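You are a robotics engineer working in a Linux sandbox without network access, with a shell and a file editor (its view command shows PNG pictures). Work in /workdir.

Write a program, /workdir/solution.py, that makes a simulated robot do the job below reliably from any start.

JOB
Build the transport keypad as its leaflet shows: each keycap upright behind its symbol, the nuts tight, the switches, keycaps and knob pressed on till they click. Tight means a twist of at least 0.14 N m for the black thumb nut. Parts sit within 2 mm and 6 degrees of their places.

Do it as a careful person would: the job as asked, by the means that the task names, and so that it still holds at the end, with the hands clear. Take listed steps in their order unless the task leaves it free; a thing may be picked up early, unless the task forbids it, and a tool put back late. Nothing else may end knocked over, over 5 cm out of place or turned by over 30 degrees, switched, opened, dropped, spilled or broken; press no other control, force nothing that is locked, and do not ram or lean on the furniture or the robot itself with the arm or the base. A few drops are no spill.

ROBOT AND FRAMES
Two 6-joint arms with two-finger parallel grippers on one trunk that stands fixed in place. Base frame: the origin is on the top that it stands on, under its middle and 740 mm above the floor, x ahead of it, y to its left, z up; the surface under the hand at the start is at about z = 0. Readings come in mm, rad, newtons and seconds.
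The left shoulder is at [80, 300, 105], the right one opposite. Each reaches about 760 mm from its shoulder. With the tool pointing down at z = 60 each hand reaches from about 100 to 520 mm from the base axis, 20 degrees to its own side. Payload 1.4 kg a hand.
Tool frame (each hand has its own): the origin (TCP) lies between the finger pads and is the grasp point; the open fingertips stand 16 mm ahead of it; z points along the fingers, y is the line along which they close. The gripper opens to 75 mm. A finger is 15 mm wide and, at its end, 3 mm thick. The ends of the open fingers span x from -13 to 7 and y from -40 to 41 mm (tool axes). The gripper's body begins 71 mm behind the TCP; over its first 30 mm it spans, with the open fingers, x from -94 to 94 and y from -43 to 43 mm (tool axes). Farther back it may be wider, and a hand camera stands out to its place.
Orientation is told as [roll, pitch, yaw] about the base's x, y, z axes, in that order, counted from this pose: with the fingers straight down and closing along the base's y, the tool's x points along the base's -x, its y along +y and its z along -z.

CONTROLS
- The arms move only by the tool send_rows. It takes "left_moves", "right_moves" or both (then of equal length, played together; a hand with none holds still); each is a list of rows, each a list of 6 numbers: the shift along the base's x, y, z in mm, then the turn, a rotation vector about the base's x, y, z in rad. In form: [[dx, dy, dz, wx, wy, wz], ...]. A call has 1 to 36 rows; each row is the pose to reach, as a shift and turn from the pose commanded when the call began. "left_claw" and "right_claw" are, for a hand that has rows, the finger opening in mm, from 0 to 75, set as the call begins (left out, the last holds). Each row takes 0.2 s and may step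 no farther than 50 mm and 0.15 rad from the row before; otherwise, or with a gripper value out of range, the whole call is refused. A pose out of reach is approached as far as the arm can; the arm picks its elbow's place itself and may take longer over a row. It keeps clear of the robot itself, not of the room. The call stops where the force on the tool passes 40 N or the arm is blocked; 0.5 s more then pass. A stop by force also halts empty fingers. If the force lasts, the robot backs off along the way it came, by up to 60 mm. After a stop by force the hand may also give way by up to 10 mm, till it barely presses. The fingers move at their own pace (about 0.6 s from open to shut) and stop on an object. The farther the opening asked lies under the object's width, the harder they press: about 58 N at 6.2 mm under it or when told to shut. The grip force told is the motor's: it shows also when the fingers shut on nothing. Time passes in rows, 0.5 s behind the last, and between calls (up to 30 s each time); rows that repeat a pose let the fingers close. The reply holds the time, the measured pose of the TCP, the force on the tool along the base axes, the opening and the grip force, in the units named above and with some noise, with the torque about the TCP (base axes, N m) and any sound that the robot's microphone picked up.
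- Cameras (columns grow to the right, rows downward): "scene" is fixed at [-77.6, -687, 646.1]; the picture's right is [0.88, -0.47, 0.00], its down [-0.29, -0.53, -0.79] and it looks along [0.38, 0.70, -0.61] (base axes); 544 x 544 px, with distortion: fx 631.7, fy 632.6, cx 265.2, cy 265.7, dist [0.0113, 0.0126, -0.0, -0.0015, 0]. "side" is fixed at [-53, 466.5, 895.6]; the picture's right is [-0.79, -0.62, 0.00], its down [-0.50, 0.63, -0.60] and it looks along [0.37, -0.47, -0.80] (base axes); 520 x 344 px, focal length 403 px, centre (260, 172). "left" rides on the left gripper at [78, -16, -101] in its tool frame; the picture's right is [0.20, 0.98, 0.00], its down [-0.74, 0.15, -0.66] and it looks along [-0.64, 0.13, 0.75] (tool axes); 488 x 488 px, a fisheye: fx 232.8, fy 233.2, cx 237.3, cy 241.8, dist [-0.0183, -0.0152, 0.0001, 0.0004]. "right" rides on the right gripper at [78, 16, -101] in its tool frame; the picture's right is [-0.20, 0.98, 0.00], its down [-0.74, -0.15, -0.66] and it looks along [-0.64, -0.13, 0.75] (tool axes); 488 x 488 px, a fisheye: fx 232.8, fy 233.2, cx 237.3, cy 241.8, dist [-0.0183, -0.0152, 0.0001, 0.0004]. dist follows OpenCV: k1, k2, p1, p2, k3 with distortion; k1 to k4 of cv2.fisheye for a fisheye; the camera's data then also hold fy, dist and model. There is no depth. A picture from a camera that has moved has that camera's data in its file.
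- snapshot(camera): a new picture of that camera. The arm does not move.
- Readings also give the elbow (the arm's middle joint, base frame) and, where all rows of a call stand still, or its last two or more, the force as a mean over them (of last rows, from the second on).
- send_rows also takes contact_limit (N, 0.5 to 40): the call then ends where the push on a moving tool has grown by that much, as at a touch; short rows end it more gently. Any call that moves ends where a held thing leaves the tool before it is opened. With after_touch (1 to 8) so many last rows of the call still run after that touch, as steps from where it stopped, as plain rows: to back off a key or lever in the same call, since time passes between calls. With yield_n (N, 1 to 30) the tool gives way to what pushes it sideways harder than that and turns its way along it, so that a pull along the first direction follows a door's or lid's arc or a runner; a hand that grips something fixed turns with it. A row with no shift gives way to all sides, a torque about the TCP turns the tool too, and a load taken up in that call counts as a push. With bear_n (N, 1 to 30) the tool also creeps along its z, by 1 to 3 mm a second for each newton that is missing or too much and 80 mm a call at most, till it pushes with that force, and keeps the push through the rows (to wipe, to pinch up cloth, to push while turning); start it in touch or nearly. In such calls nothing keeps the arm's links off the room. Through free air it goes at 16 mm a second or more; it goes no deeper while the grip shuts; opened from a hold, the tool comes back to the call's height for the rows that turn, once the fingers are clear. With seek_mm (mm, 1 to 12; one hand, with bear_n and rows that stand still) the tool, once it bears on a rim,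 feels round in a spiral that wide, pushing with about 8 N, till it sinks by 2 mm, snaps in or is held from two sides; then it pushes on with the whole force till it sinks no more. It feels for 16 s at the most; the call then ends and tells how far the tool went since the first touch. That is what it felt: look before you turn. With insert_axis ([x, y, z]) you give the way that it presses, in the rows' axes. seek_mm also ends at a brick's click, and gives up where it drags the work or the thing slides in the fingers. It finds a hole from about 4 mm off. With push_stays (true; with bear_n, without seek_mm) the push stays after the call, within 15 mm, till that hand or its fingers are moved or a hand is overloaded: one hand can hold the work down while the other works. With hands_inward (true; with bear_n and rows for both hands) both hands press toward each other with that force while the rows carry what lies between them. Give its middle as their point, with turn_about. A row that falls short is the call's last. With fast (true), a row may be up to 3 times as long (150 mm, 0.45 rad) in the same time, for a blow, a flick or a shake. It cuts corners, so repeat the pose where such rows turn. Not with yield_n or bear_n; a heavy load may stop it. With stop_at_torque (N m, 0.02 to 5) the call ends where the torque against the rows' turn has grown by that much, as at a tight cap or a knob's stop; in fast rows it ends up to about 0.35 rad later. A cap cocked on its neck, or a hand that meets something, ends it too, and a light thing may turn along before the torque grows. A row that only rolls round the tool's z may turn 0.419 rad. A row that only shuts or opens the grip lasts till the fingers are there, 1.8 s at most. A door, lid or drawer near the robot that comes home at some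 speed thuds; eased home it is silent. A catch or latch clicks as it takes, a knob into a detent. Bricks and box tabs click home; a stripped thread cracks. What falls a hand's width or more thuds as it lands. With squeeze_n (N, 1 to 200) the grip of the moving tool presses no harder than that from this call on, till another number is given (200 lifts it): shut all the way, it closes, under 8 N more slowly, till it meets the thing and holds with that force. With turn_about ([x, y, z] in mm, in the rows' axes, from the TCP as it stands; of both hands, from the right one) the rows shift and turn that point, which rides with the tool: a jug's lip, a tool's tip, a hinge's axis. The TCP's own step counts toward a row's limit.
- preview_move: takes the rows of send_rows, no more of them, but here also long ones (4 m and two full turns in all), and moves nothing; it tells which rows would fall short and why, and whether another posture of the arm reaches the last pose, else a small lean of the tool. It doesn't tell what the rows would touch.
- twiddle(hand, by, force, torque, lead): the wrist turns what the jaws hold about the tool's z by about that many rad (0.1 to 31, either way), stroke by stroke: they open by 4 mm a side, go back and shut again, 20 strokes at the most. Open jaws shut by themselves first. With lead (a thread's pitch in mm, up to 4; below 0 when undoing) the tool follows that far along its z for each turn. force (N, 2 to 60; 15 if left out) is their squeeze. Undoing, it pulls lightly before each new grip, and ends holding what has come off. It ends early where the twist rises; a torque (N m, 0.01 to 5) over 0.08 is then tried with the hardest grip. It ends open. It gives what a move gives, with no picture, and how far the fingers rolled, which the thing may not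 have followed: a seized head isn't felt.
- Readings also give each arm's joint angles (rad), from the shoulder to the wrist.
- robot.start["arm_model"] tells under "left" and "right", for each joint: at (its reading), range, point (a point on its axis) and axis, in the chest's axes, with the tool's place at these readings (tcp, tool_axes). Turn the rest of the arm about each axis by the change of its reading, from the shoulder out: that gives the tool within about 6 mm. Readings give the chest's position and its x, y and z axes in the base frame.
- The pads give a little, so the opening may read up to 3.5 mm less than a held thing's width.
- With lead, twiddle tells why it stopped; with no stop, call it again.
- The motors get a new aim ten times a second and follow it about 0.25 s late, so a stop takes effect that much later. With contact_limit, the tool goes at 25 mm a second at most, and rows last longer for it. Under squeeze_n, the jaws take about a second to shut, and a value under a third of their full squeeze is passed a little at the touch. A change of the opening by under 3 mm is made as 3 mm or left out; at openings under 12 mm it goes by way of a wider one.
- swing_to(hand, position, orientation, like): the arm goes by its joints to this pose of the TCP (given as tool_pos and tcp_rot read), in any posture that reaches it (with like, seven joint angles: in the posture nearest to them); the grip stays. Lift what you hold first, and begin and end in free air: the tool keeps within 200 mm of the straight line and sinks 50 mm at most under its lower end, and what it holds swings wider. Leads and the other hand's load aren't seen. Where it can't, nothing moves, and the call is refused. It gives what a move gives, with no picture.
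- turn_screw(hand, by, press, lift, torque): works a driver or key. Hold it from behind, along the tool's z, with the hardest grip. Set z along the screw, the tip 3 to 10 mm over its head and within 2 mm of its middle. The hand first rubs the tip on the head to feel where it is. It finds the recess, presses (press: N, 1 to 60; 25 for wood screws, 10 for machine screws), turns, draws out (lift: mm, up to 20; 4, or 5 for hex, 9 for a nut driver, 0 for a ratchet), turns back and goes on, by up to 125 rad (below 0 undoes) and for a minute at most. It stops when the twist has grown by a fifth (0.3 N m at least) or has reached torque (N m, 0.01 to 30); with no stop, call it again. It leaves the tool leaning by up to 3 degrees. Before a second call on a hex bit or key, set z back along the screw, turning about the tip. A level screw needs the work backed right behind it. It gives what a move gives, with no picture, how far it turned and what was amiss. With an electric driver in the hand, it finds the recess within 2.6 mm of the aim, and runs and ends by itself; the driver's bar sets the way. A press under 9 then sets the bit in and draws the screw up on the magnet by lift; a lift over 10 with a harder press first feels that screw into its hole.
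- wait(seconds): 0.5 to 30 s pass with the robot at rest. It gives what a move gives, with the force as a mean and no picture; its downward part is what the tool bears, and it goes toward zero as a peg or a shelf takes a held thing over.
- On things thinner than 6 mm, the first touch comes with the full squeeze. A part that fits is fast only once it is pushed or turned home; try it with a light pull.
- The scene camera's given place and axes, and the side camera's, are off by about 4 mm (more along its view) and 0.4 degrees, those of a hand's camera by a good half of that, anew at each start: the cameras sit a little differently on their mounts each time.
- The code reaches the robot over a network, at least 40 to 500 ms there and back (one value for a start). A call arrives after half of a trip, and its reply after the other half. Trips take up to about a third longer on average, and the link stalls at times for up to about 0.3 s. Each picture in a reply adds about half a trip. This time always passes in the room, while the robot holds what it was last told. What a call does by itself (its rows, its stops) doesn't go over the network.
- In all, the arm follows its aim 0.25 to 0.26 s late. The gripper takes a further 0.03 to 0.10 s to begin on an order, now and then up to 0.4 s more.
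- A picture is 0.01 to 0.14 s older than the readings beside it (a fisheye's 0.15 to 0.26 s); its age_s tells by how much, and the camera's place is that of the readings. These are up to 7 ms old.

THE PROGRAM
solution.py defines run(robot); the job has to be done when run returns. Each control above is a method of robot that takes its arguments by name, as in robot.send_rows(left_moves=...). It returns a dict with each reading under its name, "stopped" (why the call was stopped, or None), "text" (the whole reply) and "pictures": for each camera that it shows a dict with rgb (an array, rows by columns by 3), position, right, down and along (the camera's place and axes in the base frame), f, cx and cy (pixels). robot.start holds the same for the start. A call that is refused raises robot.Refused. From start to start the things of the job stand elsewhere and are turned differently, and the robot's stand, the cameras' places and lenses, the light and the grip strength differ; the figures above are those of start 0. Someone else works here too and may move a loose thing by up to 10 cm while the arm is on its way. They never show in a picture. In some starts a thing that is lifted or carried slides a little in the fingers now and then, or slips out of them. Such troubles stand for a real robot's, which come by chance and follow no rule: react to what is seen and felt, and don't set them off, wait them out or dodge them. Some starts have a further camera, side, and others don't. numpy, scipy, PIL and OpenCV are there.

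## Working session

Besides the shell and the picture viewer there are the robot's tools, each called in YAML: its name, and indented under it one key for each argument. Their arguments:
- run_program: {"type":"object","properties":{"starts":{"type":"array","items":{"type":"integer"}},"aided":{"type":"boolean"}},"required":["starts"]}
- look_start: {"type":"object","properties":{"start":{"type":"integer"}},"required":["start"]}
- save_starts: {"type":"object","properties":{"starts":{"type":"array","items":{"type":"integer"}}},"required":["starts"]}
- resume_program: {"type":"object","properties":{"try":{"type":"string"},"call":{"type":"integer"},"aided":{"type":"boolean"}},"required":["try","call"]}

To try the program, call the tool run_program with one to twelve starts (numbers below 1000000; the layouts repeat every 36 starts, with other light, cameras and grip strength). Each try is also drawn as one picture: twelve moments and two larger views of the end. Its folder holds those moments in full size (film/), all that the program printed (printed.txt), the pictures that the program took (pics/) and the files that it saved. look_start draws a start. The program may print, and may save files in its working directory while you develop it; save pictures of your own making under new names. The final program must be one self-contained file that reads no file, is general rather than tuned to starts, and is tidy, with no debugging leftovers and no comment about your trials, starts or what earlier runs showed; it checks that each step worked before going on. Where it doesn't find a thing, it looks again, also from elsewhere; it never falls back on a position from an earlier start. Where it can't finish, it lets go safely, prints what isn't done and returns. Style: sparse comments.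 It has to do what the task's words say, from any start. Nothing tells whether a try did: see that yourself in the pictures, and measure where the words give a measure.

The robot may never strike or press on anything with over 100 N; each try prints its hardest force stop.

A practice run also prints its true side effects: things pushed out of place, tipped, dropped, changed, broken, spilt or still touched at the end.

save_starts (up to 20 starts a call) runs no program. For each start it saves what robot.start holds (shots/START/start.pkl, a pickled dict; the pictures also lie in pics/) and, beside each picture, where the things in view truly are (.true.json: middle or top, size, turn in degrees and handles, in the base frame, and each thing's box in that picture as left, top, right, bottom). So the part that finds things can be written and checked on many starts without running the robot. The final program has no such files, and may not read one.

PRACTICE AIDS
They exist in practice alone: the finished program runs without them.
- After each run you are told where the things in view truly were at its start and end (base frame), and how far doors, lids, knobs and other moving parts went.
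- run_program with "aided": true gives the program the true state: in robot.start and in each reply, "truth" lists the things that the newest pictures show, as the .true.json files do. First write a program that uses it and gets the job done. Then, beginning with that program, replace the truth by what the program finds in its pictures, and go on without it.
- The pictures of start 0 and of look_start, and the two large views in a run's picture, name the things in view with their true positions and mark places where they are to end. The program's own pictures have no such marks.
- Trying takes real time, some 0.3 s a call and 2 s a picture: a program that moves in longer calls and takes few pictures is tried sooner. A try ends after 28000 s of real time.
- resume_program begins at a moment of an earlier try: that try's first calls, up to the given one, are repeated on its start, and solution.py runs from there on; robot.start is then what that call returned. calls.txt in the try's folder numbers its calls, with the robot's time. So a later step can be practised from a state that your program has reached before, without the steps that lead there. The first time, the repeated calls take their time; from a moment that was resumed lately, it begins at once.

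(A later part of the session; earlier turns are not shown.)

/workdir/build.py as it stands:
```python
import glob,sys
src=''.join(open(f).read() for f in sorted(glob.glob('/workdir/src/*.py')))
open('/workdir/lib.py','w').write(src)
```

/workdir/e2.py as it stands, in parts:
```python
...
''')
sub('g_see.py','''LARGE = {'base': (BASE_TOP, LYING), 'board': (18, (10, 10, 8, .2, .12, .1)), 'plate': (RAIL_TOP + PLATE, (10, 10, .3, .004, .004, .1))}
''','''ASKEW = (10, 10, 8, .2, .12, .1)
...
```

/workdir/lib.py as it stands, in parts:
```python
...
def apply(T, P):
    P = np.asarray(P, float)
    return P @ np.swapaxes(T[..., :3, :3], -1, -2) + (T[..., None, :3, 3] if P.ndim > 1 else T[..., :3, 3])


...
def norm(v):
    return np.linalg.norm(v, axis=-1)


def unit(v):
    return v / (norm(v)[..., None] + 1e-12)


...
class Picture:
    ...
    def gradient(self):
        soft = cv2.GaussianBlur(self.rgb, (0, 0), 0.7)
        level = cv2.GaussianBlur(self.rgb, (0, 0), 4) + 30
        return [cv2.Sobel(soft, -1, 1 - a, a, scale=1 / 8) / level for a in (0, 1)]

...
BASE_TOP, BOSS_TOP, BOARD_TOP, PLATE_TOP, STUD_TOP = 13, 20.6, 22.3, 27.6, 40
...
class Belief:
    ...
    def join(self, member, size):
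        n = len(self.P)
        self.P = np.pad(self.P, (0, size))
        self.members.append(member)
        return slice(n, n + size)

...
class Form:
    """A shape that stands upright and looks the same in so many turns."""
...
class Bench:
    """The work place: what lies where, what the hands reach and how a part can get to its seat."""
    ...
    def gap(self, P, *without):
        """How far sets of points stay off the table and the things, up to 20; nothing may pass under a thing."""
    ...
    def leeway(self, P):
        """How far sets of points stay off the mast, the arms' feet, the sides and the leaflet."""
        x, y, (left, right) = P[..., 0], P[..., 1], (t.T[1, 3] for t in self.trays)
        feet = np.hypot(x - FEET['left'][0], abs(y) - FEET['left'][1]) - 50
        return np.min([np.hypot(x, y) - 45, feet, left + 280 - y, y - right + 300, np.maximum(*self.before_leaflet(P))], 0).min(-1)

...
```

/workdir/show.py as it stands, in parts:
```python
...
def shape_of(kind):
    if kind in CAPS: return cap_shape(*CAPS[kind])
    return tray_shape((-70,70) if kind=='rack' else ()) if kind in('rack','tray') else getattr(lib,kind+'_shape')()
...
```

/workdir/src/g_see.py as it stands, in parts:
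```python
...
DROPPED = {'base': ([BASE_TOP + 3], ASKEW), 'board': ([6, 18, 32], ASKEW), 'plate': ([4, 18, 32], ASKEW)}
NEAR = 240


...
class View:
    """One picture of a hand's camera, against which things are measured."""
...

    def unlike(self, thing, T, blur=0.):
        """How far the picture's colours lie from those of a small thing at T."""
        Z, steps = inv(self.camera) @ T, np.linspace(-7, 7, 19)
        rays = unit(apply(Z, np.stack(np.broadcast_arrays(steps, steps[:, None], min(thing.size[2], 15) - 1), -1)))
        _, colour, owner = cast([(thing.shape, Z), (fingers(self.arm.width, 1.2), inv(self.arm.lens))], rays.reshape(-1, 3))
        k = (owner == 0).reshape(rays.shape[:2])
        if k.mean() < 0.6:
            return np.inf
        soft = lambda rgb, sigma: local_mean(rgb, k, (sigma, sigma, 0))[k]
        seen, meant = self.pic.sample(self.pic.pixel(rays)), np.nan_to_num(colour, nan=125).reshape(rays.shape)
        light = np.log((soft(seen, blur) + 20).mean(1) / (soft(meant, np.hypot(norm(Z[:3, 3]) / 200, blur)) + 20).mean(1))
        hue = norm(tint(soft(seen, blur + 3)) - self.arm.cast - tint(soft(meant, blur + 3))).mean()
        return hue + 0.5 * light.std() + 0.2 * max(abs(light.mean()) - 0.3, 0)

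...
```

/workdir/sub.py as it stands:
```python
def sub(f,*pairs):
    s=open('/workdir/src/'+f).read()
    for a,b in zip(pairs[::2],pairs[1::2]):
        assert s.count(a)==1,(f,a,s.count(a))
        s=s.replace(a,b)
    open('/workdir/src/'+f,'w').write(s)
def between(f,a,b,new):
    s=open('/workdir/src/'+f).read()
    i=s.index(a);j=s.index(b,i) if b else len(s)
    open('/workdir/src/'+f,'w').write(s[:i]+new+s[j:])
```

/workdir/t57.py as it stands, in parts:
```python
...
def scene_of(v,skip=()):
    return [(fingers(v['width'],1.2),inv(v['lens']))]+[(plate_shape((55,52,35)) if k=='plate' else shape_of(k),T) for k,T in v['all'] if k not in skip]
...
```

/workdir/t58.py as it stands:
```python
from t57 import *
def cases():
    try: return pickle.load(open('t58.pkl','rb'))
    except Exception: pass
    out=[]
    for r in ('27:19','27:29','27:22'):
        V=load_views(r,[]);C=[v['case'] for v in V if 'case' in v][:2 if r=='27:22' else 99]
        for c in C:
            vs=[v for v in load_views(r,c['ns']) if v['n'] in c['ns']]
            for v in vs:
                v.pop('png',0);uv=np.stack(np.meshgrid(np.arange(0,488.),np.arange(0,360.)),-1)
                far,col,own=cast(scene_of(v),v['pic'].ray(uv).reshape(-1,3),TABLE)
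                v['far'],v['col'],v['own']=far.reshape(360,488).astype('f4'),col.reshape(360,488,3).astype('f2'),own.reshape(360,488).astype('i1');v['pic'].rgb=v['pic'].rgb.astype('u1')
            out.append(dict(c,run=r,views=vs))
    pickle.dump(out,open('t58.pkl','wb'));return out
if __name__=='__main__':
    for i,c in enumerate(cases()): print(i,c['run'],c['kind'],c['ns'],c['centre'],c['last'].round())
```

View /workdir/v/a.png

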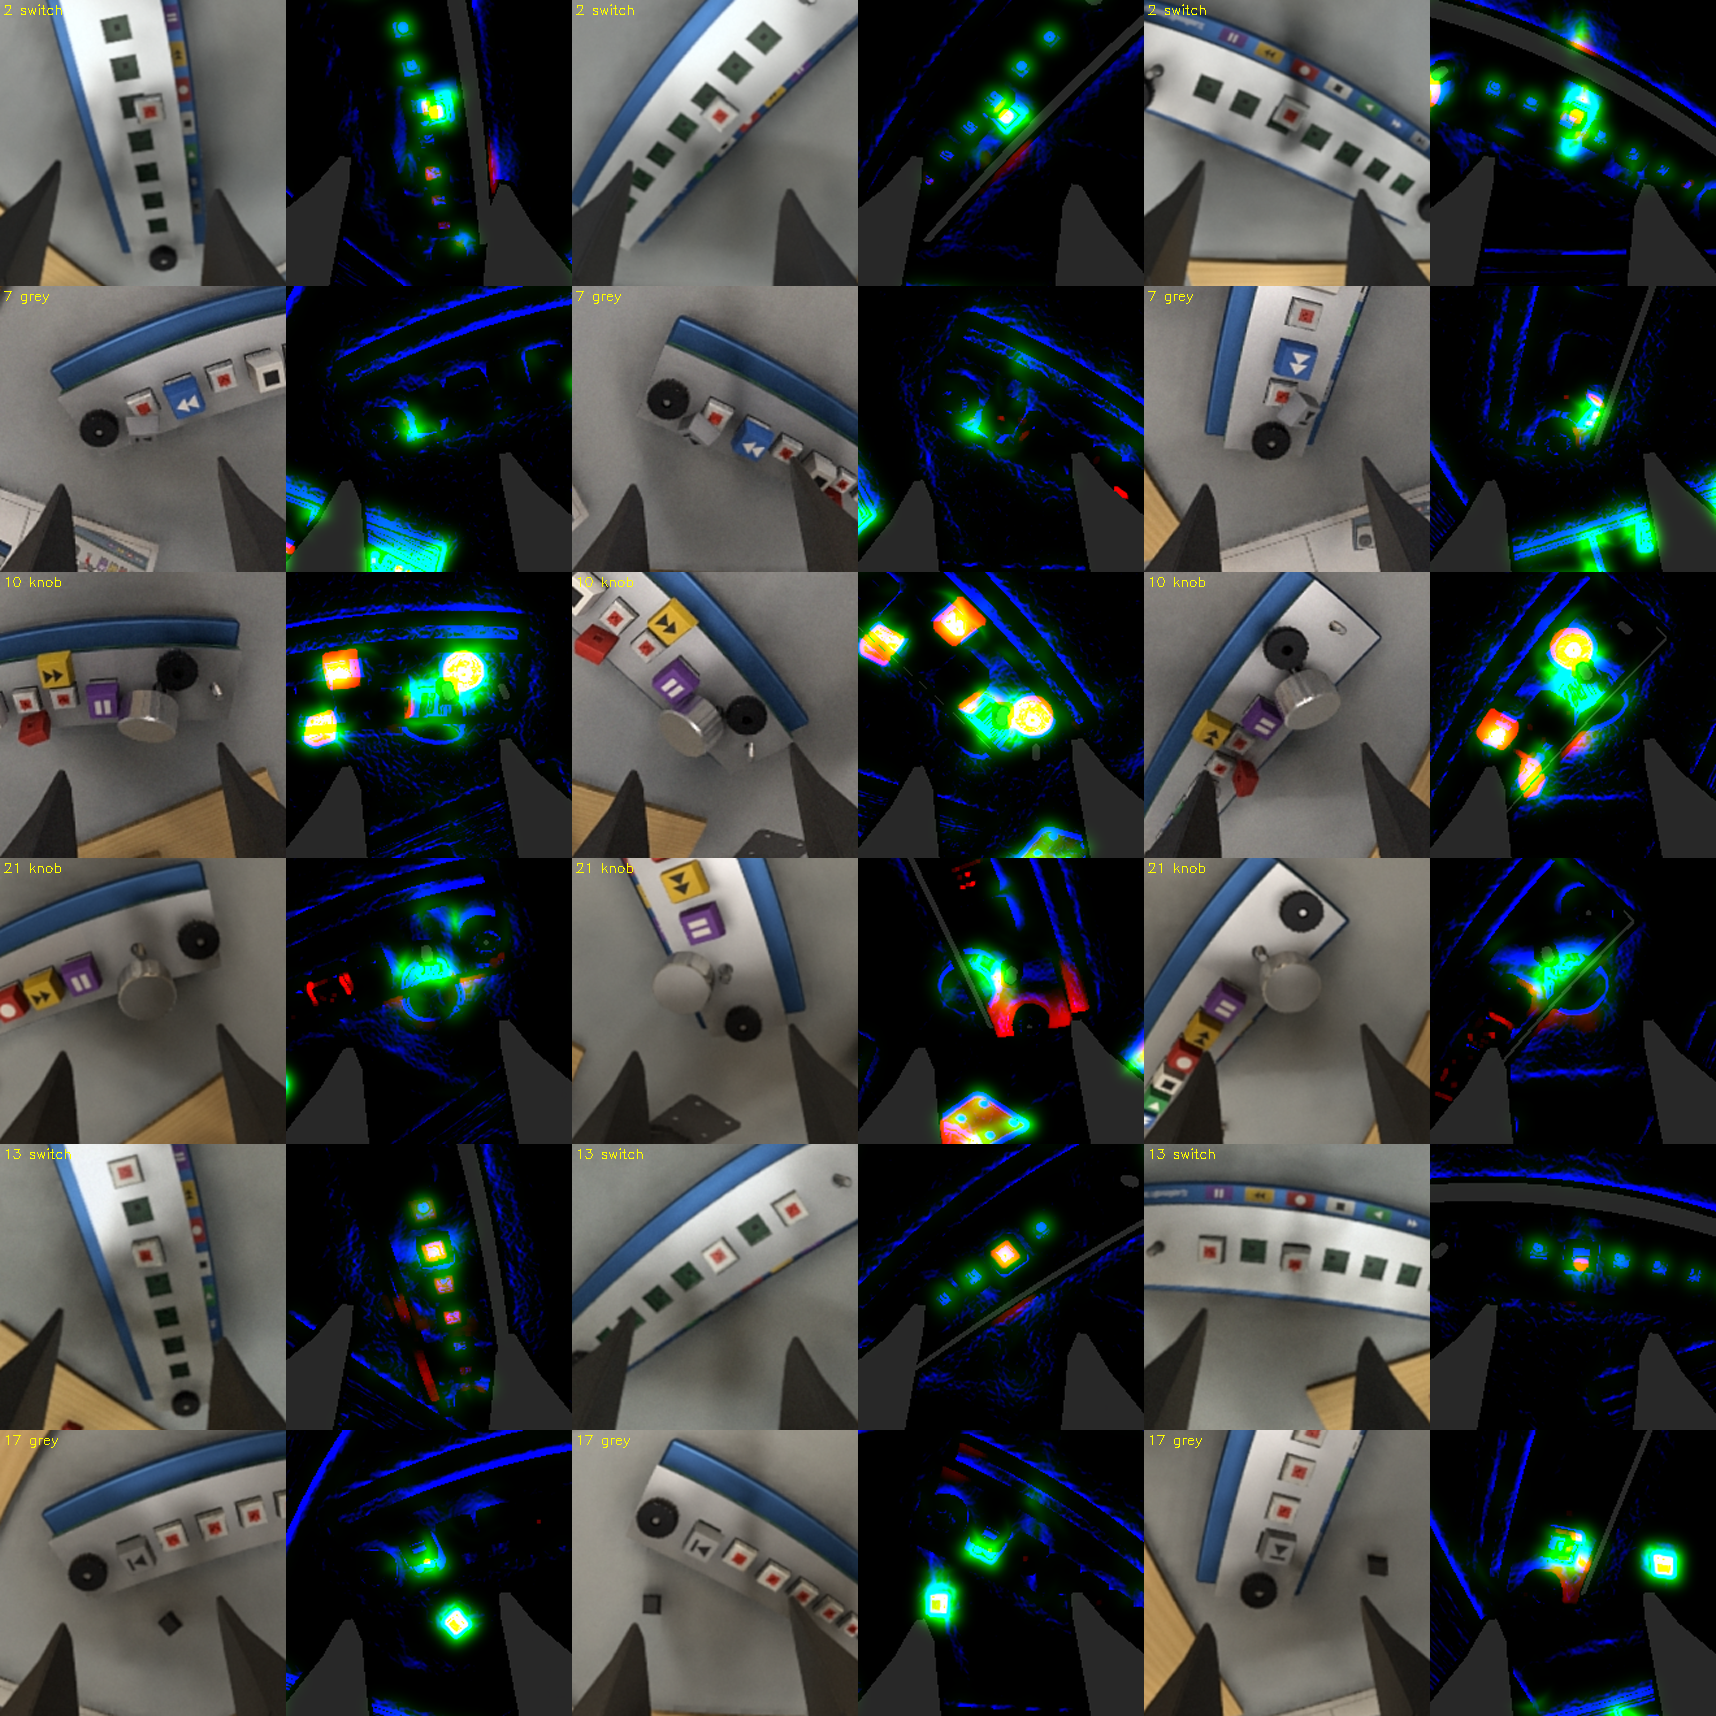

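```bash
cd /workdir && cat > e3.py <<'EOF'
from sub import *
sub('g_see.py','''    def unlike(self''','''    def strangeness(self, points, size):
        """How much colours and corners that nothing known accounts for show round points; NaN where they are out of sight."""
        level, grain, eye = 25, 0.8, self.camera[:3, 3]
        P, rgb, expected, height = self.overhead(level, grain, 200)
        shows = (expected[..., 0] >= 0) & (abs(height - BASE_TOP) > 0.1)
        meant, light = np.log(np.where(shows[..., None], expected, rgb) + 20), np.log(cv2.GaussianBlur(rgb, (0, 0), 0.6) + 20)
        faces, odd = np.where(shows, np.round(4 * meant) @ (1, 30, 900), 0), light - cv2.GaussianBlur(meant, (0, 0), 1)
        for face in np.unique(faces):
            odd[faces == face] -= np.median(odd[faces == face], 0)
        grey = odd.mean(-1)
        colour = ndimage.grey_opening(np.clip(np.maximum(norm(odd - grey[..., None]) / 0.12 - 1, abs(grey) / 0.3 - 1.7), 0, 1) * shows, 3)
        slope, plain = np.stack(np.gradient(light.mean(-1)), -1), shows & (ndimage.morphological_gradient(faces, 7) == 0)
        u, v = np.moveaxis(unit(slope), -1, 0) * np.clip(norm(slope) / 0.02 - 0.5, 0, 1) * plain
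        uu, vv, uv, colour = (cv2.GaussianBlur(a, (0, 0), SIG * size / grain) for a in (u * u, v * v, u * v, colour))
        strange = (uu + vv) / 2 - np.hypot((uu - vv) / 2, uv) + CW * colour
        places = (eye + (points - eye) * ((eye[2] - level) / (eye[2] - points[:, 2:])) - P[0, 0])[:, 1::-1].T / grain
        hidden = ndimage.map_coordinates(np.minimum(height, 999), places, order=0, cval=999) > points[:, 2] + 8
        return np.where(hidden, np.nan, ndimage.map_coordinates(strange, places, order=1))

    def unlike(self''','NEAR = 240','NEAR = 240\nSIG, CW = 0.35, 0.3')
EOF
python3 e3.py && python3 build.py && cat > t60.py <<'EOF'
from t58 import *
import types,time
class Off(View):
    def __init__(s,v):
        s.pic=copy.copy(v['pic']);s.pic.rgb=s.pic.rgb.astype('f4');s.v=v
    camera=property(lambda s:s.v['C'])
    def scene(s,*w): return scene_of(s.v)
    def overhead(s,*a):
        if 'oh' not in s.v: s.v['oh']=View.overhead(s,*a)
        return s.v['oh']
def bench(v):
    b=Bench.__new__(Bench);b.things=[]
    for k,T in v['all']:
        f=Form(shape_of(k));f.known=True;f.pose=f.T=v['C']@T;b.things.append(f)
    b.trays=b.things[:2];return b
SIZE={'nut':20.6,'switch':15.7,'knob':30.8}
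C=cases();P=[eval(a) for a in sys.argv[1:]] or [(.35,.3,.5)];out={p:[] for p in P}
TR={5:None}
for i,c in enumerate(C):
    for v in c['views']: [v.pop(k) for k in('far','col','own')]
    b=bench(c['views'][-1]);size=SIZE.get(c['kind'],17.6);t0=time.time()
    s=np.arange(-150,151,2.);pts=np.stack(np.meshgrid(c['last'][0]+s,c['last'][1]+s,np.arange(4,54,2.)),-1).reshape(-1,3)
    pts=pts[b.leeway(pts[:,None])>25];g=b.gap(pts[:,None]);pts=pts[(g>.2*size)&(g<.5*size)];t1=time.time()
    for p in P:
        lib.SIG,lib.CW,pw=p
        E=np.array([Off(v).strangeness(pts,size) for v in c['views']]);n=np.isfinite(E).sum(0)
        S=(np.nansum(np.maximum(E,0)**pw,0)/np.maximum(n,2.5))**(1/pw)*(n>1)
        R=[]
        for k in range(4):
            j=S.argmax();near=(norm(pts-pts[j])<size*.6);w=np.maximum(S-.8*S[j],0)*near;R.append((S[j],w@pts/w.sum()));S=S*(norm((pts-pts[j])[:,:2])>size*.8)
        t=c['centre'];B=inv(b.things[2].pose)
        if t is None: out[p].append(f"{i} {c['kind']} ? "+' '.join('%.2f%s'%(a,apply(B,x).round().astype(int)) for a,x in R[:3]));continue
        d=[norm((x-t)[:2]) for _,x in R];k=int(np.argmin(d))
        out[p].append(f"{i} {c['kind']} rank {k} {(R[k][1]-t).round(1)} "+' '.join('%.2f'%a for a,_ in R))
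    for v in c['views']: v.pop('oh')
print('%.1f %.1f'%(t1-t0,time.time()-t1),len(pts))
for rows in zip(*out.values()): print(' | '.join(r.ljust(58) for r in rows))
EOF
time python3 t60.py '(.35,.3,.5)' '(.45,.15,.5)'
```

```text
1.0 2.1 81519
0 nut rank 0 [-2.1  0.   1.4] 0.56 0.34 0.20 0.19          | 0 nut rank 0 [-2.4  0.   1.4] 0.37 0.26 0.19 0.17         
1 nut rank 0 [-0.5 -2.5  1.5] 0.53 0.31 0.27 0.26          | 1 nut rank 0 [-0.8 -2.4  1.5] 0.35 0.22 0.20 0.19         
2 switch rank 1 [ 1.2  3.2 -1.6] 0.45 0.30 0.20 0.19       | 2 switch rank 1 [ 1.   3.5 -1.6] 0.28 0.23 0.17 0.13      
3 switch rank 1 [-0.2 -0.2 -1.5] 0.33 0.21 0.21 0.16       | 3 switch rank 1 [-1.1  1.4 -1.1] 0.23 0.14 0.13 0.12      
4 switch rank 2 [-0.7  3.1 -1.4] 0.45 0.23 0.18 0.17       | 4 switch rank 3 [-1.2  4.6 -0.9] 0.30 0.16 0.14 0.13      
5 red ? 0.43[90 16 34] 0.41[  7 -16  35] 0.32[  5 -33  22] | 5 red ? 0.27[90 16 34] 0.25[  7 -16  36] 0.21[  6 -33  21]
6 blue rank 0 [-52.3  50.1  -5.5] 0.37 0.35 0.31 0.31      | 6 blue rank 3 [1.4 4.8 1.4] 0.23 0.22 0.19 0.18           
7 grey rank 3 [ 5.1 -2.2 -0.7] 0.26 0.21 0.19 0.16         | 7 grey rank 1 [ 4.8 -0.7 -2. ] 0.15 0.13 0.12 0.12        
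8 green rank 2 [-119.3  -49.    13.9] 0.39 0.34 0.32 0.32  | 8 green rank 2 [-119.2  -48.8   13.6] 0.23 0.23 0.20 0.20 
9 yellow ? 0.45[91 13 34] 0.40[26 18 34] 0.38[  9 -15  37] | 9 yellow ? 0.30[91 13 34] 0.23[  9 -15  37] 0.22[26 18 34]
10 knob ? 0.34[88 14 42] 0.26[  8 -15  42] 0.22[27 21 40]  | 10 knob ? 0.22[84 13 43] 0.15[ 72 -10  39] 0.14[  9 -15  42]
11 nut rank 0 [ 2.8  2.4 -4.2] 0.43 0.34 0.30 0.20         | 11 nut rank 0 [ 2.5  2.5 -4.2] 0.28 0.21 0.21 0.14        
12 nut rank 0 [ 0.1 -0.9 -3.3] 0.46 0.23 0.19 0.16         | 12 nut rank 0 [ 0.3 -1.1 -3.3] 0.29 0.16 0.14 0.11        
13 switch rank 0 [-0.6 -1.  -0.4] 0.22 0.09 0.07 0.07      | 13 switch rank 0 [-0.3 -1.  -0.4] 0.12 0.06 0.06 0.05     
14 switch rank 0 [ 0.3  1.8 -2.5] 0.27 0.13 0.11 0.08      | 14 switch rank 0 [ 0.7  3.6 -2.5] 0.19 0.10 0.10 0.07     
15 switch rank 0 [ 2.  -0.9 -1.5] 0.22 0.18 0.18 0.15      | 15 switch rank 1 [ 1.6  0.6 -0.5] 0.15 0.13 0.10 0.10     
16 switch rank 0 [-0.4 -3.7 -2. ] 0.34 0.30 0.21 0.18      | 16 switch rank 0 [-1.1 -2.2 -2. ] 0.26 0.23 0.17 0.16     
17 grey rank 3 [3.6 5.3 0.5] 0.36 0.27 0.24 0.20           | 17 grey rank 3 [3.3 3.6 0.6] 0.23 0.18 0.17 0.15          
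18 green rank 0 [-2.3 -2.1  0.6] 0.37 0.32 0.29 0.27       | 18 green rank 0 [-1.9 -1.8  0.5] 0.21 0.21 0.18 0.16      
19 yellow ? 0.43[25 48  7] 0.30[-87 -79   7] 0.19[38 45  7] | 19 yellow ? 0.26[24 49  6] 0.20[-87 -79   7] 0.14[38 47  6]
20 blue rank 1 [3.4 1.4 0.8] 0.34 0.33 0.26 0.20           | 20 blue rank 1 [2.5 1.4 0.6] 0.22 0.19 0.17 0.16          
21 knob ? 0.18[213 -75  11] 0.17[81 -6 46] 0.10[101 -20  40] | 21 knob ? 0.13[79 -8 45] 0.12[214 -76  11] 0.09[ 83 -34  22]
22 nut rank 0 [ 0.  -2.1  1.4] 0.55 0.21 0.20 0.19         | 22 nut rank 0 [ 0.2 -2.3  1.4] 0.36 0.17 0.17 0.16        
23 nut rank 0 [-1.1 -0.4  1.5] 0.43 0.25 0.21 0.14         | 23 nut rank 0 [-1.6 -0.9  1.8] 0.27 0.17 0.13 0.10        
real	1m22.348s
user	1m58.543s
sys	0m2.923s
```

```bash
cd /workdir; ls; wc -l src/*.py; cat build.py; cat dev_full.py; cat rig.py
```

```text
__pycache__
ba.py
build.py
cam0.py
dev.py
dev_drop.py
dev_full.py
dev_pinch.py
dev_salv.py
dev_slip.py
e1.py
e2.py
e3.py
endv.py
ev.py
fake.py
ins.py
k0.py
kin.py
lay0.py
ld.py
lib.py
mont.py
o1.txt
o2.txt
pics
rig.py
rp.py
runs
shots
show.py
solution.py
src
src_025
st.sh
start0
sub.py
t1.py
t10.py
t11.py
t12.py
t13.py
t14.py
t15.py
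t16.pkl
t16.py
t17.py
t18.py
t19.py
t2.py
t20.py
t21.py
t22.py
t23.py
t24.py
t25.py
t26.py
t27.py
t28.py
t29.py
t3.pkl
t3.py
t30.py
t31.py
t32.py
t33.py
t34.py
t35.py
t36.py
t37.py
t38.py
t39.py
t4.py
t40.py
t41.py
t42.py
t43.py
t44.pkl
t44.py
t45.pkl
t45.py
t46.pkl
t46.py
t47.py
t48.py
t49.py
t5.py
t50.py
t51.py
t52.py
t53.py
t54.py
t55.py
t56.py
t57.py
t58.pkl
t58.py
t59.py
t6.py
t60.py
t7.py
t8.py
t9.py
test_a.py
test_b.py
test_c.py
v
viz.py
zk.py
  104 src/a_geo.py
    4 src/a_zdev.py
   41 src/b_kin.py
  243 src/c_cam.py
   97 src/d_parts.py
  168 src/e_map.py
  167 src/f_arm.py
  287 src/g_see.py
  315 src/h_plan.py
  413 src/i_job.py
 1839 total
import glob,sys
src=''.join(open(f).read() for f in sorted(glob.glob('/workdir/src/*.py')))
open('/workdir/lib.py','w').write(src)
import sys; sys.path.insert(0,'/workdir')
from rig import *
def body(job):
    try: job.build()
    except (Stuck,Setback) as e: say('STUCK',e);print('STUCK',e)
    else: say('BUILT');print('BUILT')
    job.leave()
def run(robot): dev(robot,body)
# development harness: logging, overlays, checkpoints
import os
os.environ['OMP_NUM_THREADS']=os.environ['OPENBLAS_NUM_THREADS']='1'
import sys,pickle,time,traceback;sys.path.insert(0,'/workdir')
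import lib
from lib import *
cv2.setNumThreads(1)
D6=np.array([1,1,1,1/DEG,1/DEG,1/DEG])
np.set_printoptions(precision=2,suppress=True,linewidth=220)
class Tap:
    limit=2700;over=False
    def __init__(s,robot): s.r=robot;s.start=robot.start;s.n=0;s.Refused=robot.Refused;s.log=[('start',{},robot.start)];s.f=open('out.txt','w');s.t=0
    def __getattr__(s,k):
        def call(**kw):
            if s.t>s.limit and not s.over: s.over=True;raise Stuck('dev time limit')
            r=getattr(s.r,k)(**kw);s.n+=1;s.log.append((k,kw,{a:b for a,b in r.items() if a!='pictures'}));s.t=r.get('time',s.t);return r
        return call
    def say(s,*a): print('[%d t%.0f]'%(s.n,s.t),*['%.2f'%x if isinstance(x,float) else x*D6 if isinstance(x,np.ndarray) and x.shape==(6,) else x for x in a],file=s.f,flush=True)
TAP=None
def say(*a): TAP.say(*a)
def extra(r): return [l for l in r['text'].split('\n') if not l.startswith(('left_','right_','time','chest','right joints','left joints','stops so far'))]
def hook():
    fit=View.fit;init=View.__init__;see=View.see
    def init2(s,arm,things,pic=None):
        init(s,arm,things,pic);s.drawn=[];s.n=TAP.n
        s.rec=dict(n=s.n,q=arm.q.copy(),play=arm.play.copy(),width=arm.width,name=arm.name,read=arm.read,drawn=s.drawn,pic={k:v for k,v in s.pic.__dict__.items() if k not in('rgb','gradient','ids')},lens=arm.lens,C=s.camera,cast=arm.cast,all=[],held=arm.held and arm.held.kind)
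        b=cv2.imencode('.png',s.pic.rgb.astype(np.uint8))[1].tobytes();f=open('pngs.bin','ab' if VIEWS else 'wb');s.rec['at']=(f.tell(),len(b));f.write(b);f.close();VIEWS.append(s.rec)
    def fit2(s,th,*a):
        t0=time.process_time();H,f=fit(s,th,*a);Z=inv(s.camera)@th.pose
        if sys._getframe(1).f_code.co_name=='trial': return H,f
        say('  fit',th.kind,'%.2f %d s%d'%(f.score,f.count,f.surprise),untwist(inv(Z)@f.T),'sd',np.sqrt(np.diag(H@s.arm.belief.P@H.T))[:3],'%.2fs'%(time.process_time()-t0))
        s.drawn.append((th.kind,f.T,f.score,f.count));s.rec.update(lens=s.arm.lens,C=s.camera,cast=s.arm.cast,all=[(t.kind,inv(s.camera)@t.pose) for t in s.things if t.known])
        return H,f
    View.fit=fit2;View.__init__=init2
    lib.note=lambda *a:say('#',*a)
def tap(robot):
    global TAP
    TAP=Tap(robot)
    take=Arm.take
    def take2(s,r):
        take(s,r);P=s.pose;k,kw,_=TAP.log[-1]
        o={a.split('_')[-1]:round(b,1) for a,b in kw.items() if 'moves' not in a};n=len(kw.get(s.name+'_moves',[]))
        say(s.name[0],n,o or '',P[:3,3].round(1),'y%.1f t%.1f'%(yaw_of(P@se3(DOWN,(0,0,0)))/DEG,tilt_of(P)/DEG),'F',np.round(r.get(s.name+'_mean force',r[s.name+'_force']),1),'Tz',r[s.name+'_ft_torque'][2],'w',s.width,r[s.name+'_grip_force'],*extra(r));return r
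    Arm.take=take2;hook()
    lib.print=lambda *a:say('!!',*a)
    for name in('pick','set_down','fit_on','find','screw','set_base','move_to','inspect','tip_over','salvage'):
        def wrap_(f,name=name):
            def g(s,*a,**k):
                say('==',name,*[getattr(x,'kind',getattr(x,'name',(untwist(x) if x.ndim>1 else x) if isinstance(x,np.ndarray) else str(x).replace('np.int64',''))) for x in a],'cpu%.0f'%time.process_time());return f(s,*a,**k)
            return g
        setattr(Job,name,wrap_(getattr(Job,name)))
    return TAP
VIEWS=[]
def finish(job=None):
    if job:
        for t in job.things: say('END',t.kind,untwist(t.pose) if t.known else None,getattr(t,'done',''))
    say('cpu%.0f'%time.process_time())
    pickle.dump(VIEWS,open('views.pkl','wb'))
    pickle.dump(TAP.log,open('calls.pkl','wb'))
def save(name,job):
    for a in job.arms: a.robot=None
    pickle.dump(job,open(name+'.pkl','wb'));say('CHECKPOINT',name)
    for a in job.arms: a.robot=TAP
def load(path):
    job=pickle.load(open(path,'rb'))
    for a in job.arms: a.robot=TAP
    return job
def dev(robot,body):
    robot=tap(robot);job=None
    try: job=Job(robot);body(job)
    except Exception: say('CRASH',traceback.format_exc());print(traceback.format_exc()[-300:])
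    finally: finish(job)
```

```bash
cd /workdir; cat src/a_geo.py src/a_zdev.py src/b_kin.py src/c_cam.py
```

```text
"""Builds the transport keypad: circuit board, switch plate, nuts, switches, keycaps, knob."""
import contextlib
import copy
import itertools
from functools import cached_property

import cv2
import numpy as np
from numpy.linalg import inv
from scipy import ndimage
from scipy.spatial.transform import Rotation

# ---------------------------------------------------------------- geometry

DOWN = np.diag([-1., 1., -1.])
DEG = np.pi / 180


def rx(a):
    c, s = np.cos(a), np.sin(a)
    return np.array([[1, 0, 0], [0, c, -s], [0, s, c]])


def ry(a):
    c, s = np.cos(a), np.sin(a)
    return np.array([[c, 0, s], [0, 1, 0], [-s, 0, c]])


def rz(a):
    c, s = np.cos(a), np.sin(a)
    return np.array([[c, -s, 0], [s, c, 0], [0, 0, 1]])


def se3(R, p):
    T = np.eye(4)
    T[:3, :3], T[:3, 3] = R, p
    return T


def at(x=0., y=0., z=0., yaw=0.):
    """An upright pose; arrays give a stack of them."""
    T = np.zeros(np.broadcast(x, y, z, yaw).shape + (4, 4)) + np.eye(4)
    T[..., 0, 0] = T[..., 1, 1] = np.cos(yaw)
    T[..., 0, 1], T[..., 1, 0] = -np.sin(yaw), np.sin(yaw)
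    T[..., 0, 3], T[..., 1, 3], T[..., 2, 3] = x, y, z
    return T


def down(x=0., y=0., z=0., yaw=0.):
    return at(x, y, z, yaw) @ se3(DOWN, (0, 0, 0))


def up(T, height):
    return at(z=height) @ T


def apply(T, P):
    P = np.asarray(P, float)
    return P @ np.swapaxes(T[..., :3, :3], -1, -2) + (T[..., None, :3, 3] if P.ndim > 1 else T[..., :3, 3])


def turn(w):
    return Rotation.from_rotvec(np.array(w, float)).as_matrix()


def rotvec(R):
    return Rotation.from_matrix(R).as_rotvec()


def twist(v):
    return se3(turn(v[3:6]), v[:3])


def untwist(T):
    return np.r_[T[:3, 3], rotvec(T[:3, :3])]


def yaw_of(T):
    return np.arctan2(T[..., 1, 0], T[..., 0, 0])


def tilt_of(T):
    return np.arccos(np.clip(abs(T[..., 2, 2]), 0, 1))


def wrap(a, period=2 * np.pi):
    return (a + period / 2) % period - period / 2


def norm(v):
    return np.linalg.norm(v, axis=-1)


def unit(v):
    return v / (norm(v)[..., None] + 1e-12)


def carry(T):
    """Takes a small motion given in the axes T is placed in to T's own axes."""
    R, A = T[:3, :3].T, np.zeros((6, 6))
    A[:3, :3] = A[3:, 3:] = R
    A[:3, 3:] = R @ np.cross(np.eye(3), T[:3, 3]).T
    return A



def note(*words):
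    pass

# ---------------------------------------------------------------- arm kinematics

FEET = {'left': np.array([60., 300., 105.]), 'right': np.array([60., -300., 105.])}
UPPER, FORE, CRANK = 264., np.hypot(245, 60), np.arctan2(60, 245)
WRIST = np.array([-44, 0, -166.25])
AXES = (2, 1, 1, 1, 0, 2)
LOW = np.array([-1.9, -1.45, 0.42, -1.48, -1.4, -1.98])
HIGH = np.array([1.9, 1.95, 3.0, 1.48, 1.4, 1.98])
STIFFNESS = np.array([80, 80, 80, 10, 10, 10]) * 1000.


def forward(foot, q):
    """The frames of the six joints and of the tool."""
    frames = [foot @ at(yaw=q[0])]
    for R, p in ((ry(q[1]), (20, 0, 0)), (ry(q[2] - np.pi / 2), (0, 0, UPPER)), (ry(q[3] - np.pi / 2), (245, 0, 60)),
                 (rx(q[4]), (0, 0, -74)), (rz(q[5]), (0, 0, 0)), (DOWN, WRIST)):
        frames.append(frames[-1] @ se3(R, p))
    return frames


def inverse(hand, T):
    """Joint angles for tool poses; one out of reach gives angles beyond the limits."""
    x, y, z = np.moveaxis(apply(T, WRIST) - FEET[hand], -1, 0)
    swing = np.arctan2(y, x)
    M = at(yaw=-swing)[..., :3, :3] @ T[..., :3, :3] @ DOWN
    pitch, lean, roll = np.arctan2(M[..., 0, 2], M[..., 2, 2]), np.arcsin(-M[..., 1, 2]), np.arctan2(M[..., 1, 0], M[..., 1, 1])
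    out, high = np.hypot(x, y) + 74 * np.sin(pitch) - 20, z + 74 * np.cos(pitch)
    span = np.hypot(out, high)
    bend = np.arccos(np.clip((UPPER ** 2 + FORE ** 2 - span ** 2) / (2 * UPPER * FORE), -1, 1))
    lift = np.arctan2(out, high) - np.arccos(np.clip((UPPER ** 2 + span ** 2 - FORE ** 2) / (2 * UPPER * span), -1, 1))
    elbow = np.pi - bend + CRANK
    return np.stack([swing, lift, elbow, pitch + np.pi - lift - elbow, lean, roll], -1)


def loaded(hand, T, force):
    """The pose to aim at so that the soft joints push straight down with force at T."""
    foot, q = at(*FEET[hand]), inverse(hand, T)
    moments = [np.cross((T - F)[:3, 3], (0, 0, -force)) @ F[:3, a] for F, a in zip(forward(foot, q), AXES)]
    return forward(foot, q + moments / STIFFNESS)[-1]

# ---------------------------------------------------------------- cameras and shapes

class Picture:
    def __init__(self, data):
        self.rgb = np.asarray(data['rgb'])[..., :3].astype(np.float32)
        self.f = np.array([data['f'], data.get('fy', data['f'])])
        self.c = np.array([data['cx'], data['cy']])
        self.model, self.k = data.get('model'), data.get('dist')
        u, _, vt = np.linalg.svd(np.array([data['right'], data['down'], data['along']]).T)
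        self.T = se3(u @ vt, data['position'])

    def pixel(self, P):
        P = np.asarray(P, float)
        if self.model == 'fisheye':
            r = np.hypot(P[..., 0], P[..., 1]) + 1e-9
            t = np.arctan2(r, P[..., 2])
            return P[..., :2] * (t * self.bulge(t) / r)[..., None] * self.f + self.c
        m = P[..., :2] / np.maximum(P[..., 2:], 1e-3)
        if self.model:
            k1, k2, p1, p2, k3 = self.k
            x, y = m[..., 0], m[..., 1]
            s = np.minimum(x * x + y * y, 2)
            g = 1 + s * (k1 + s * (k2 + s * k3))
            m = np.stack([x * g + 2 * p1 * x * y + p2 * (s + 2 * x * x),
                          y * g + p1 * (s + 2 * y * y) + 2 * p2 * x * y], -1)
        return m * self.f + self.c

    def bulge(self, t):
        s, k = np.minimum(t * t, 2.5), self.k
        return 1 + s * (k[0] + s * (k[1] + s * (k[2] + s * k[3])))

    def ray(self, uv):
        m = (np.asarray(uv, float) - self.c) / self.f
        if self.model != 'fisheye':
            v = np.concatenate([m, np.ones_like(m[..., :1])], -1)
            for _ in range(3):
                v[..., :2] += (uv - self.pixel(v)) / self.f
            return unit(v)
        t = d = norm(m) + 1e-9
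        for _ in range(6):
            t = d / self.bulge(t)
        return np.concatenate([m * (np.sin(t) / d)[..., None], np.cos(t)[..., None]], -1)

    def inside(self, uv, margin=3):
        h, w = self.rgb.shape[:2]
        ok = (uv > margin).all(-1) & (uv < np.array([w, h]) - 1 - margin).all(-1)
        if self.model == 'fisheye':
            ok &= norm(uv - self.c) < RIM - margin
        return ok

    @cached_property
    def gradient(self):
        soft = cv2.GaussianBlur(self.rgb, (0, 0), 0.7)
        level = cv2.GaussianBlur(self.rgb, (0, 0), 4) + 30
        return [cv2.Sobel(soft, -1, 1 - a, a, scale=1 / 8) / level for a in (0, 1)]

    def sample(self, uv, image=None):
        uv = np.ascontiguousarray(uv, np.float32)
        return cv2.remap(self.rgb if image is None else image, uv[..., 0], uv[..., 1], cv2.INTER_LINEAR)


RIM = 244
ANY = (np.nan,) * 3
HIDDEN = (-1., -1., -1.)


def rect(w, d, x=0., y=0., cut=0.):
    a, b = w / 2, d / 2
    if not cut:
        return np.array([(a, -b), (a, b), (-a, b), (-a, -b)]) + (x, y)
    return np.array([(a - cut, -b), (a, cut - b), (a, b - cut), (a - cut, b),
                     (cut - a, b), (-a, b - cut), (-a, cut - b), (cut - a, -b)]) + (x, y)


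def disc(d, x=0., y=0., n=16):
    a = np.arange(n) * 2 * np.pi / n
    return np.stack([np.cos(a), np.sin(a)], 1) * d / (1 + np.cos(np.pi / n)) + (x, y)


class Solid:
    """A convex body through stacked outlines [(outline, z), ...]."""

    def __init__(self, colour, *rings, side=None, crease=False, weight=1.):
        V = np.array([np.c_[o, np.broadcast_to(z, len(o))] for o, z in rings], float)
        m, n = V.shape[:2]
        nxt, i = np.roll(V, -1, 1), np.arange(n)
        N = unit(np.cross(nxt[:-1] + nxt[1:] - V[:-1] - V[1:], V[1:] + nxt[1:] - V[:-1] - nxt[:-1])).reshape(-1, 3)
        self.N = np.vstack([N, (0, 0, -1), (0, 0, 1)])
        self.d = (self.N @ V.reshape(-1, 3).T).max(1)
        band = [np.full(n, len(N))] + [k * n + i for k in range(m - 1)] + [np.full(n, len(N) + 1)]
        self.A = np.vstack([V.reshape(-1, 3), V[:-1].reshape(-1, 3)])
        self.B = np.vstack([nxt.reshape(-1, 3), V[1:].reshape(-1, 3)])
        self.F = np.vstack([np.c_[band[k], band[k + 1]] for k in range(m)]
                           + [np.c_[np.roll(b, 1), b] for b in band[1:-1]])
        self.crease = crease & (self.F[:, 1] == len(N) + 1)
        self.colour, self.weight = np.array(colour), weight
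        self.colours = self.lit()
        if side is not None:
            self.colours[:-1] = side
        self.centre = V.reshape(-1, 3).mean(0)
        self.radius = norm(V - self.centre).max() + 1e-3

    def lit(self):
        return self.colour * (0.5 + 0.5 * np.clip(self.N[:, 2:], 0, 1))

    def moved(self, T):
        s = copy.copy(self)
        s.A, s.B, s.centre, s.N = apply(T, s.A), apply(T, s.B), apply(T, s.centre), s.N @ T[:3, :3].T
        s.d, s.colours = s.d + s.N @ T[:3, 3], s.lit()
        return s


def prism(colour, outline, z0, z1, **kw):
    return Solid(colour, (outline, z0), (outline, z1), **kw)


def decal(colour, outline, z, **kw):
    return prism(colour, outline, z, z + 0.03, side=colour, **kw)


def cast(scene, rays, ground=ANY):
    """Distance, colour and scene index of what each camera ray meets first."""
    far = np.full(len(rays), np.inf)
    colour = np.tile(np.array(ground, float), (len(rays), 1))
    owner = np.full(len(rays), -1)
    for index, (shape, T) in enumerate(scene):
        eye, D = inv(T)[:3, 3], rays @ T[:3, :3]
        for s in shape:
            c = s.centre - eye
            k = np.nonzero(c @ c - np.maximum(D @ c, 0) ** 2 < s.radius ** 2)[0]
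            if not len(k):
                continue
            slope = D[k] @ s.N.T
            t = (s.d - s.N @ eye) / np.where(abs(slope) < 1e-9, 1e-9, slope)
            enter = np.where(slope <= -1e-9, t, -np.inf)
            face, t0 = enter.argmax(1), enter.max(1)
            hit = (t0 <= np.where(slope > -1e-9, t, np.inf).min(1)) & (t0 > 0) & (t0 < far[k])
            k = k[hit]
            far[k], colour[k], owner[k] = t0[hit], s.colours[face[hit]], index
    return far, colour, owner


def contour(pic, shape, T, others=(), ground=ANY, step=2.5):
    """Visible edge points of a shape: place, picture normal, expected colour step, weight."""
    eye = inv(T)[:3, 3]
    A, B, W, ids = [], [], [], []
    for n, s in enumerate(shape):
        front = (s.N @ eye > s.d)[s.F]
        k = np.nonzero((front[:, 0] != front[:, 1]) | (s.crease & front[:, 1]))[0] if s.weight else []
        A.append(s.A[k]), B.append(s.B[k]), W.append(np.full(len(k), s.weight)), ids.append(np.c_[[n] * len(k), k])
    A, B, W, ids = np.vstack(A), np.vstack(B), np.concatenate(W), np.vstack(ids)
    length = np.minimum(norm(pic.pixel(apply(T, A)) - pic.pixel(apply(T, B))), 500)
    count = np.where(length > 0.7, np.maximum(np.round(length / step), 1), 0).astype(int)
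    e = np.repeat(np.arange(len(A)), count)
    t = (np.arange(len(e)) - np.repeat(np.cumsum(count) - count, count) + 0.5) / count[e]
    P = A[e] + (B - A)[e] * t[:, None]
    Pc = apply(T, P)
    uv = pic.pixel(Pc)
    along = unit(pic.pixel(apply(T, P + 0.1 * unit(B - A)[e])) - uv)
    normal = along[:, ::-1] * (1, -1)
    k = np.nonzero(pic.inside(uv) & (Pc[:, 2] > 0))[0]
    rays = np.vstack([unit(Pc[k]), pic.ray(uv[k] + 0.8 * normal[k]), pic.ray(uv[k] - 0.8 * normal[k])])
    far, colour, _ = cast([(shape, T), *others], rays, ground)
    colour = colour.reshape(3, -1, 3)
    jump = np.log((colour[1] + 20) / (colour[2] + 20))
    seen = (far[:len(k)] > norm(Pc[k]) - 0.5) & ~(colour[1:, :, 0] < 0).any(0) & ~(norm(jump) < 0.15)
    jump = unit(jump - 0.5 * jump.mean(1, keepdims=True))
    k = k[seen]
    weight = (W * np.minimum(length / np.maximum(count, 1) / step, 1))[e]
    pic.ids = np.c_[ids[e], t][k]
    return P[k], normal[k], jump[seen], weight[k]


def find_edges(pic, uv, normal, jump, reach):
    """Offset along each normal to the best matching edge, and that edge's strength."""
    s = np.arange(-reach - 1.5, reach + 1.51, 0.5)
    line = uv[:, None] + normal[:, None] * s[:, None]
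    along = (normal[:, ::-1] * (1, -1))[:, None]
    profile = (pic.sample(line) + pic.sample(line + 0.8 * along) + pic.sample(line - 0.8 * along)) / 3
    profile /= profile.mean(1, keepdims=True) + 30
    g = profile[:, 4:] - profile[:, :-4] + 0.6 * (profile[:, 3:-1] - profile[:, 1:-3])
    s = s[2:-2]
    g = np.where(np.isnan(jump[:, :1]), norm(g), np.einsum('nsc,nc->ns', g, jump))
    peak = (g[:, 1:-1] >= g[:, :-2]) & (g[:, 1:-1] > g[:, 2:]) & pic.inside(line[:, 3:-3], 2)
    merit = np.where(peak, np.sqrt(np.clip(g[:, 1:-1], 0, 1)) * np.exp(-0.7 * (s[1:-1] / reach) ** 2), 0)
    j, i = merit.argmax(1) + 1, np.arange(len(uv))
    a, b, c = g[i, j - 1], g[i, j], g[i, j + 1]
    offset = s[j] + 0.25 * np.clip((a - c) / np.minimum(a - 2 * b + c, -1e-6), -1, 1)
    return offset, np.where(merit.max(1) > 0, b, 0)


def search(pic, shape, T, span, others=(), ground=ANY, grain=1.3):
    """Slides a shape by up to span in its own plane; gives the best match of its edges and the pose there."""
    P, normal, jump, w = contour(pic, shape, T, others, ground)
    if len(P) < 10:
        return 0., T
    k = slice(None, None, len(P) // 120 + 1)
    P, normal, jump, w = P[k], normal[k], jump[k], w[k]
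    uv = pic.pixel(apply(T, P))
    slope = np.stack([pic.pixel(apply(T, P + a)) - uv for a in np.eye(3)[:2]])
    steps = np.minimum(np.ceil(span * np.median(norm(slope), 1) / grain), 25).astype(int)
    grid = np.stack(np.meshgrid(*[np.linspace(-span, span, 2 * n + 1) for n in steps]), -1).reshape(-1, 2)
    U = uv + np.tensordot(grid, slope, 1)
    g = sum(pic.sample(U, pic.gradient[a]) * normal[:, a, None].astype(np.float32) for a in (0, 1))
    match, unknown = np.einsum('mnc,nc->mn', g, jump.astype(np.float32)), np.isnan(jump[:, 0])
    match[:, unknown] = 0.7 * norm(g[:, unknown])
    score = np.tanh(match / 0.05) @ w / w.sum() * (1 - 0.08 * (norm(grid) / span) ** 2)
    return score.max(), T @ at(*grid[score.argmax()])


class Fit:
    """Pose T of a shape in a camera's frame, pulled onto the picture's edges.

    slack is the prior spread of the pose about its first guess, in the shape's axes, as six sigmas or a covariance."""

    def __init__(self, pic, shape, T, slack, others=(), ground=ANY, reach=(6, 3, 2), start=None):
        prior = np.linalg.inv(covariance(slack))
        self.T, self.score, self.count = T if start is None else start, 0., 0.
        for r in reach:
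            P, normal, jump, w = contour(pic, shape, self.T, others, ground)
            if len(P) < 6:
                self.score = self.count = 0.
                return
            uv = pic.pixel(apply(self.T, P))
            offset, strength = find_edges(pic, uv, normal, jump, r)
            goal = (uv * normal).sum(1) + offset
            trust = w * np.clip((strength - 0.06) / 0.25, 0, 1)
            for scale in np.geomspace(r, max(r / 4, 0.5), 4):
                Pc = apply(self.T, P)
                uv = pic.pixel(Pc)
                miss = goal - (uv * normal).sum(1)
                G = np.stack([((pic.pixel(Pc + 0.01 * a) - uv) * normal).sum(1) / 0.01 for a in self.T[:3, :3].T], 1)
                J = np.c_[G, np.cross(P, G)]
                k = trust / (1 + (miss / scale) ** 2) ** 2 / 0.6 ** 2
                self.info = J.T @ (J * k[:, None])
                move = np.linalg.solve(self.info + prior, J.T @ (k * miss) - prior @ untwist(inv(T) @ self.T))
                self.T = self.T @ twist(move)
        self.pull = (self.info + prior) @ untwist(inv(T) @ self.T)
        self.count = (trust * np.exp(-0.5 * (miss / 0.8) ** 2)).sum()
        self.score = self.count / w.sum()
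        self.detail = P, normal, goal, trust, miss, pic.ids
```

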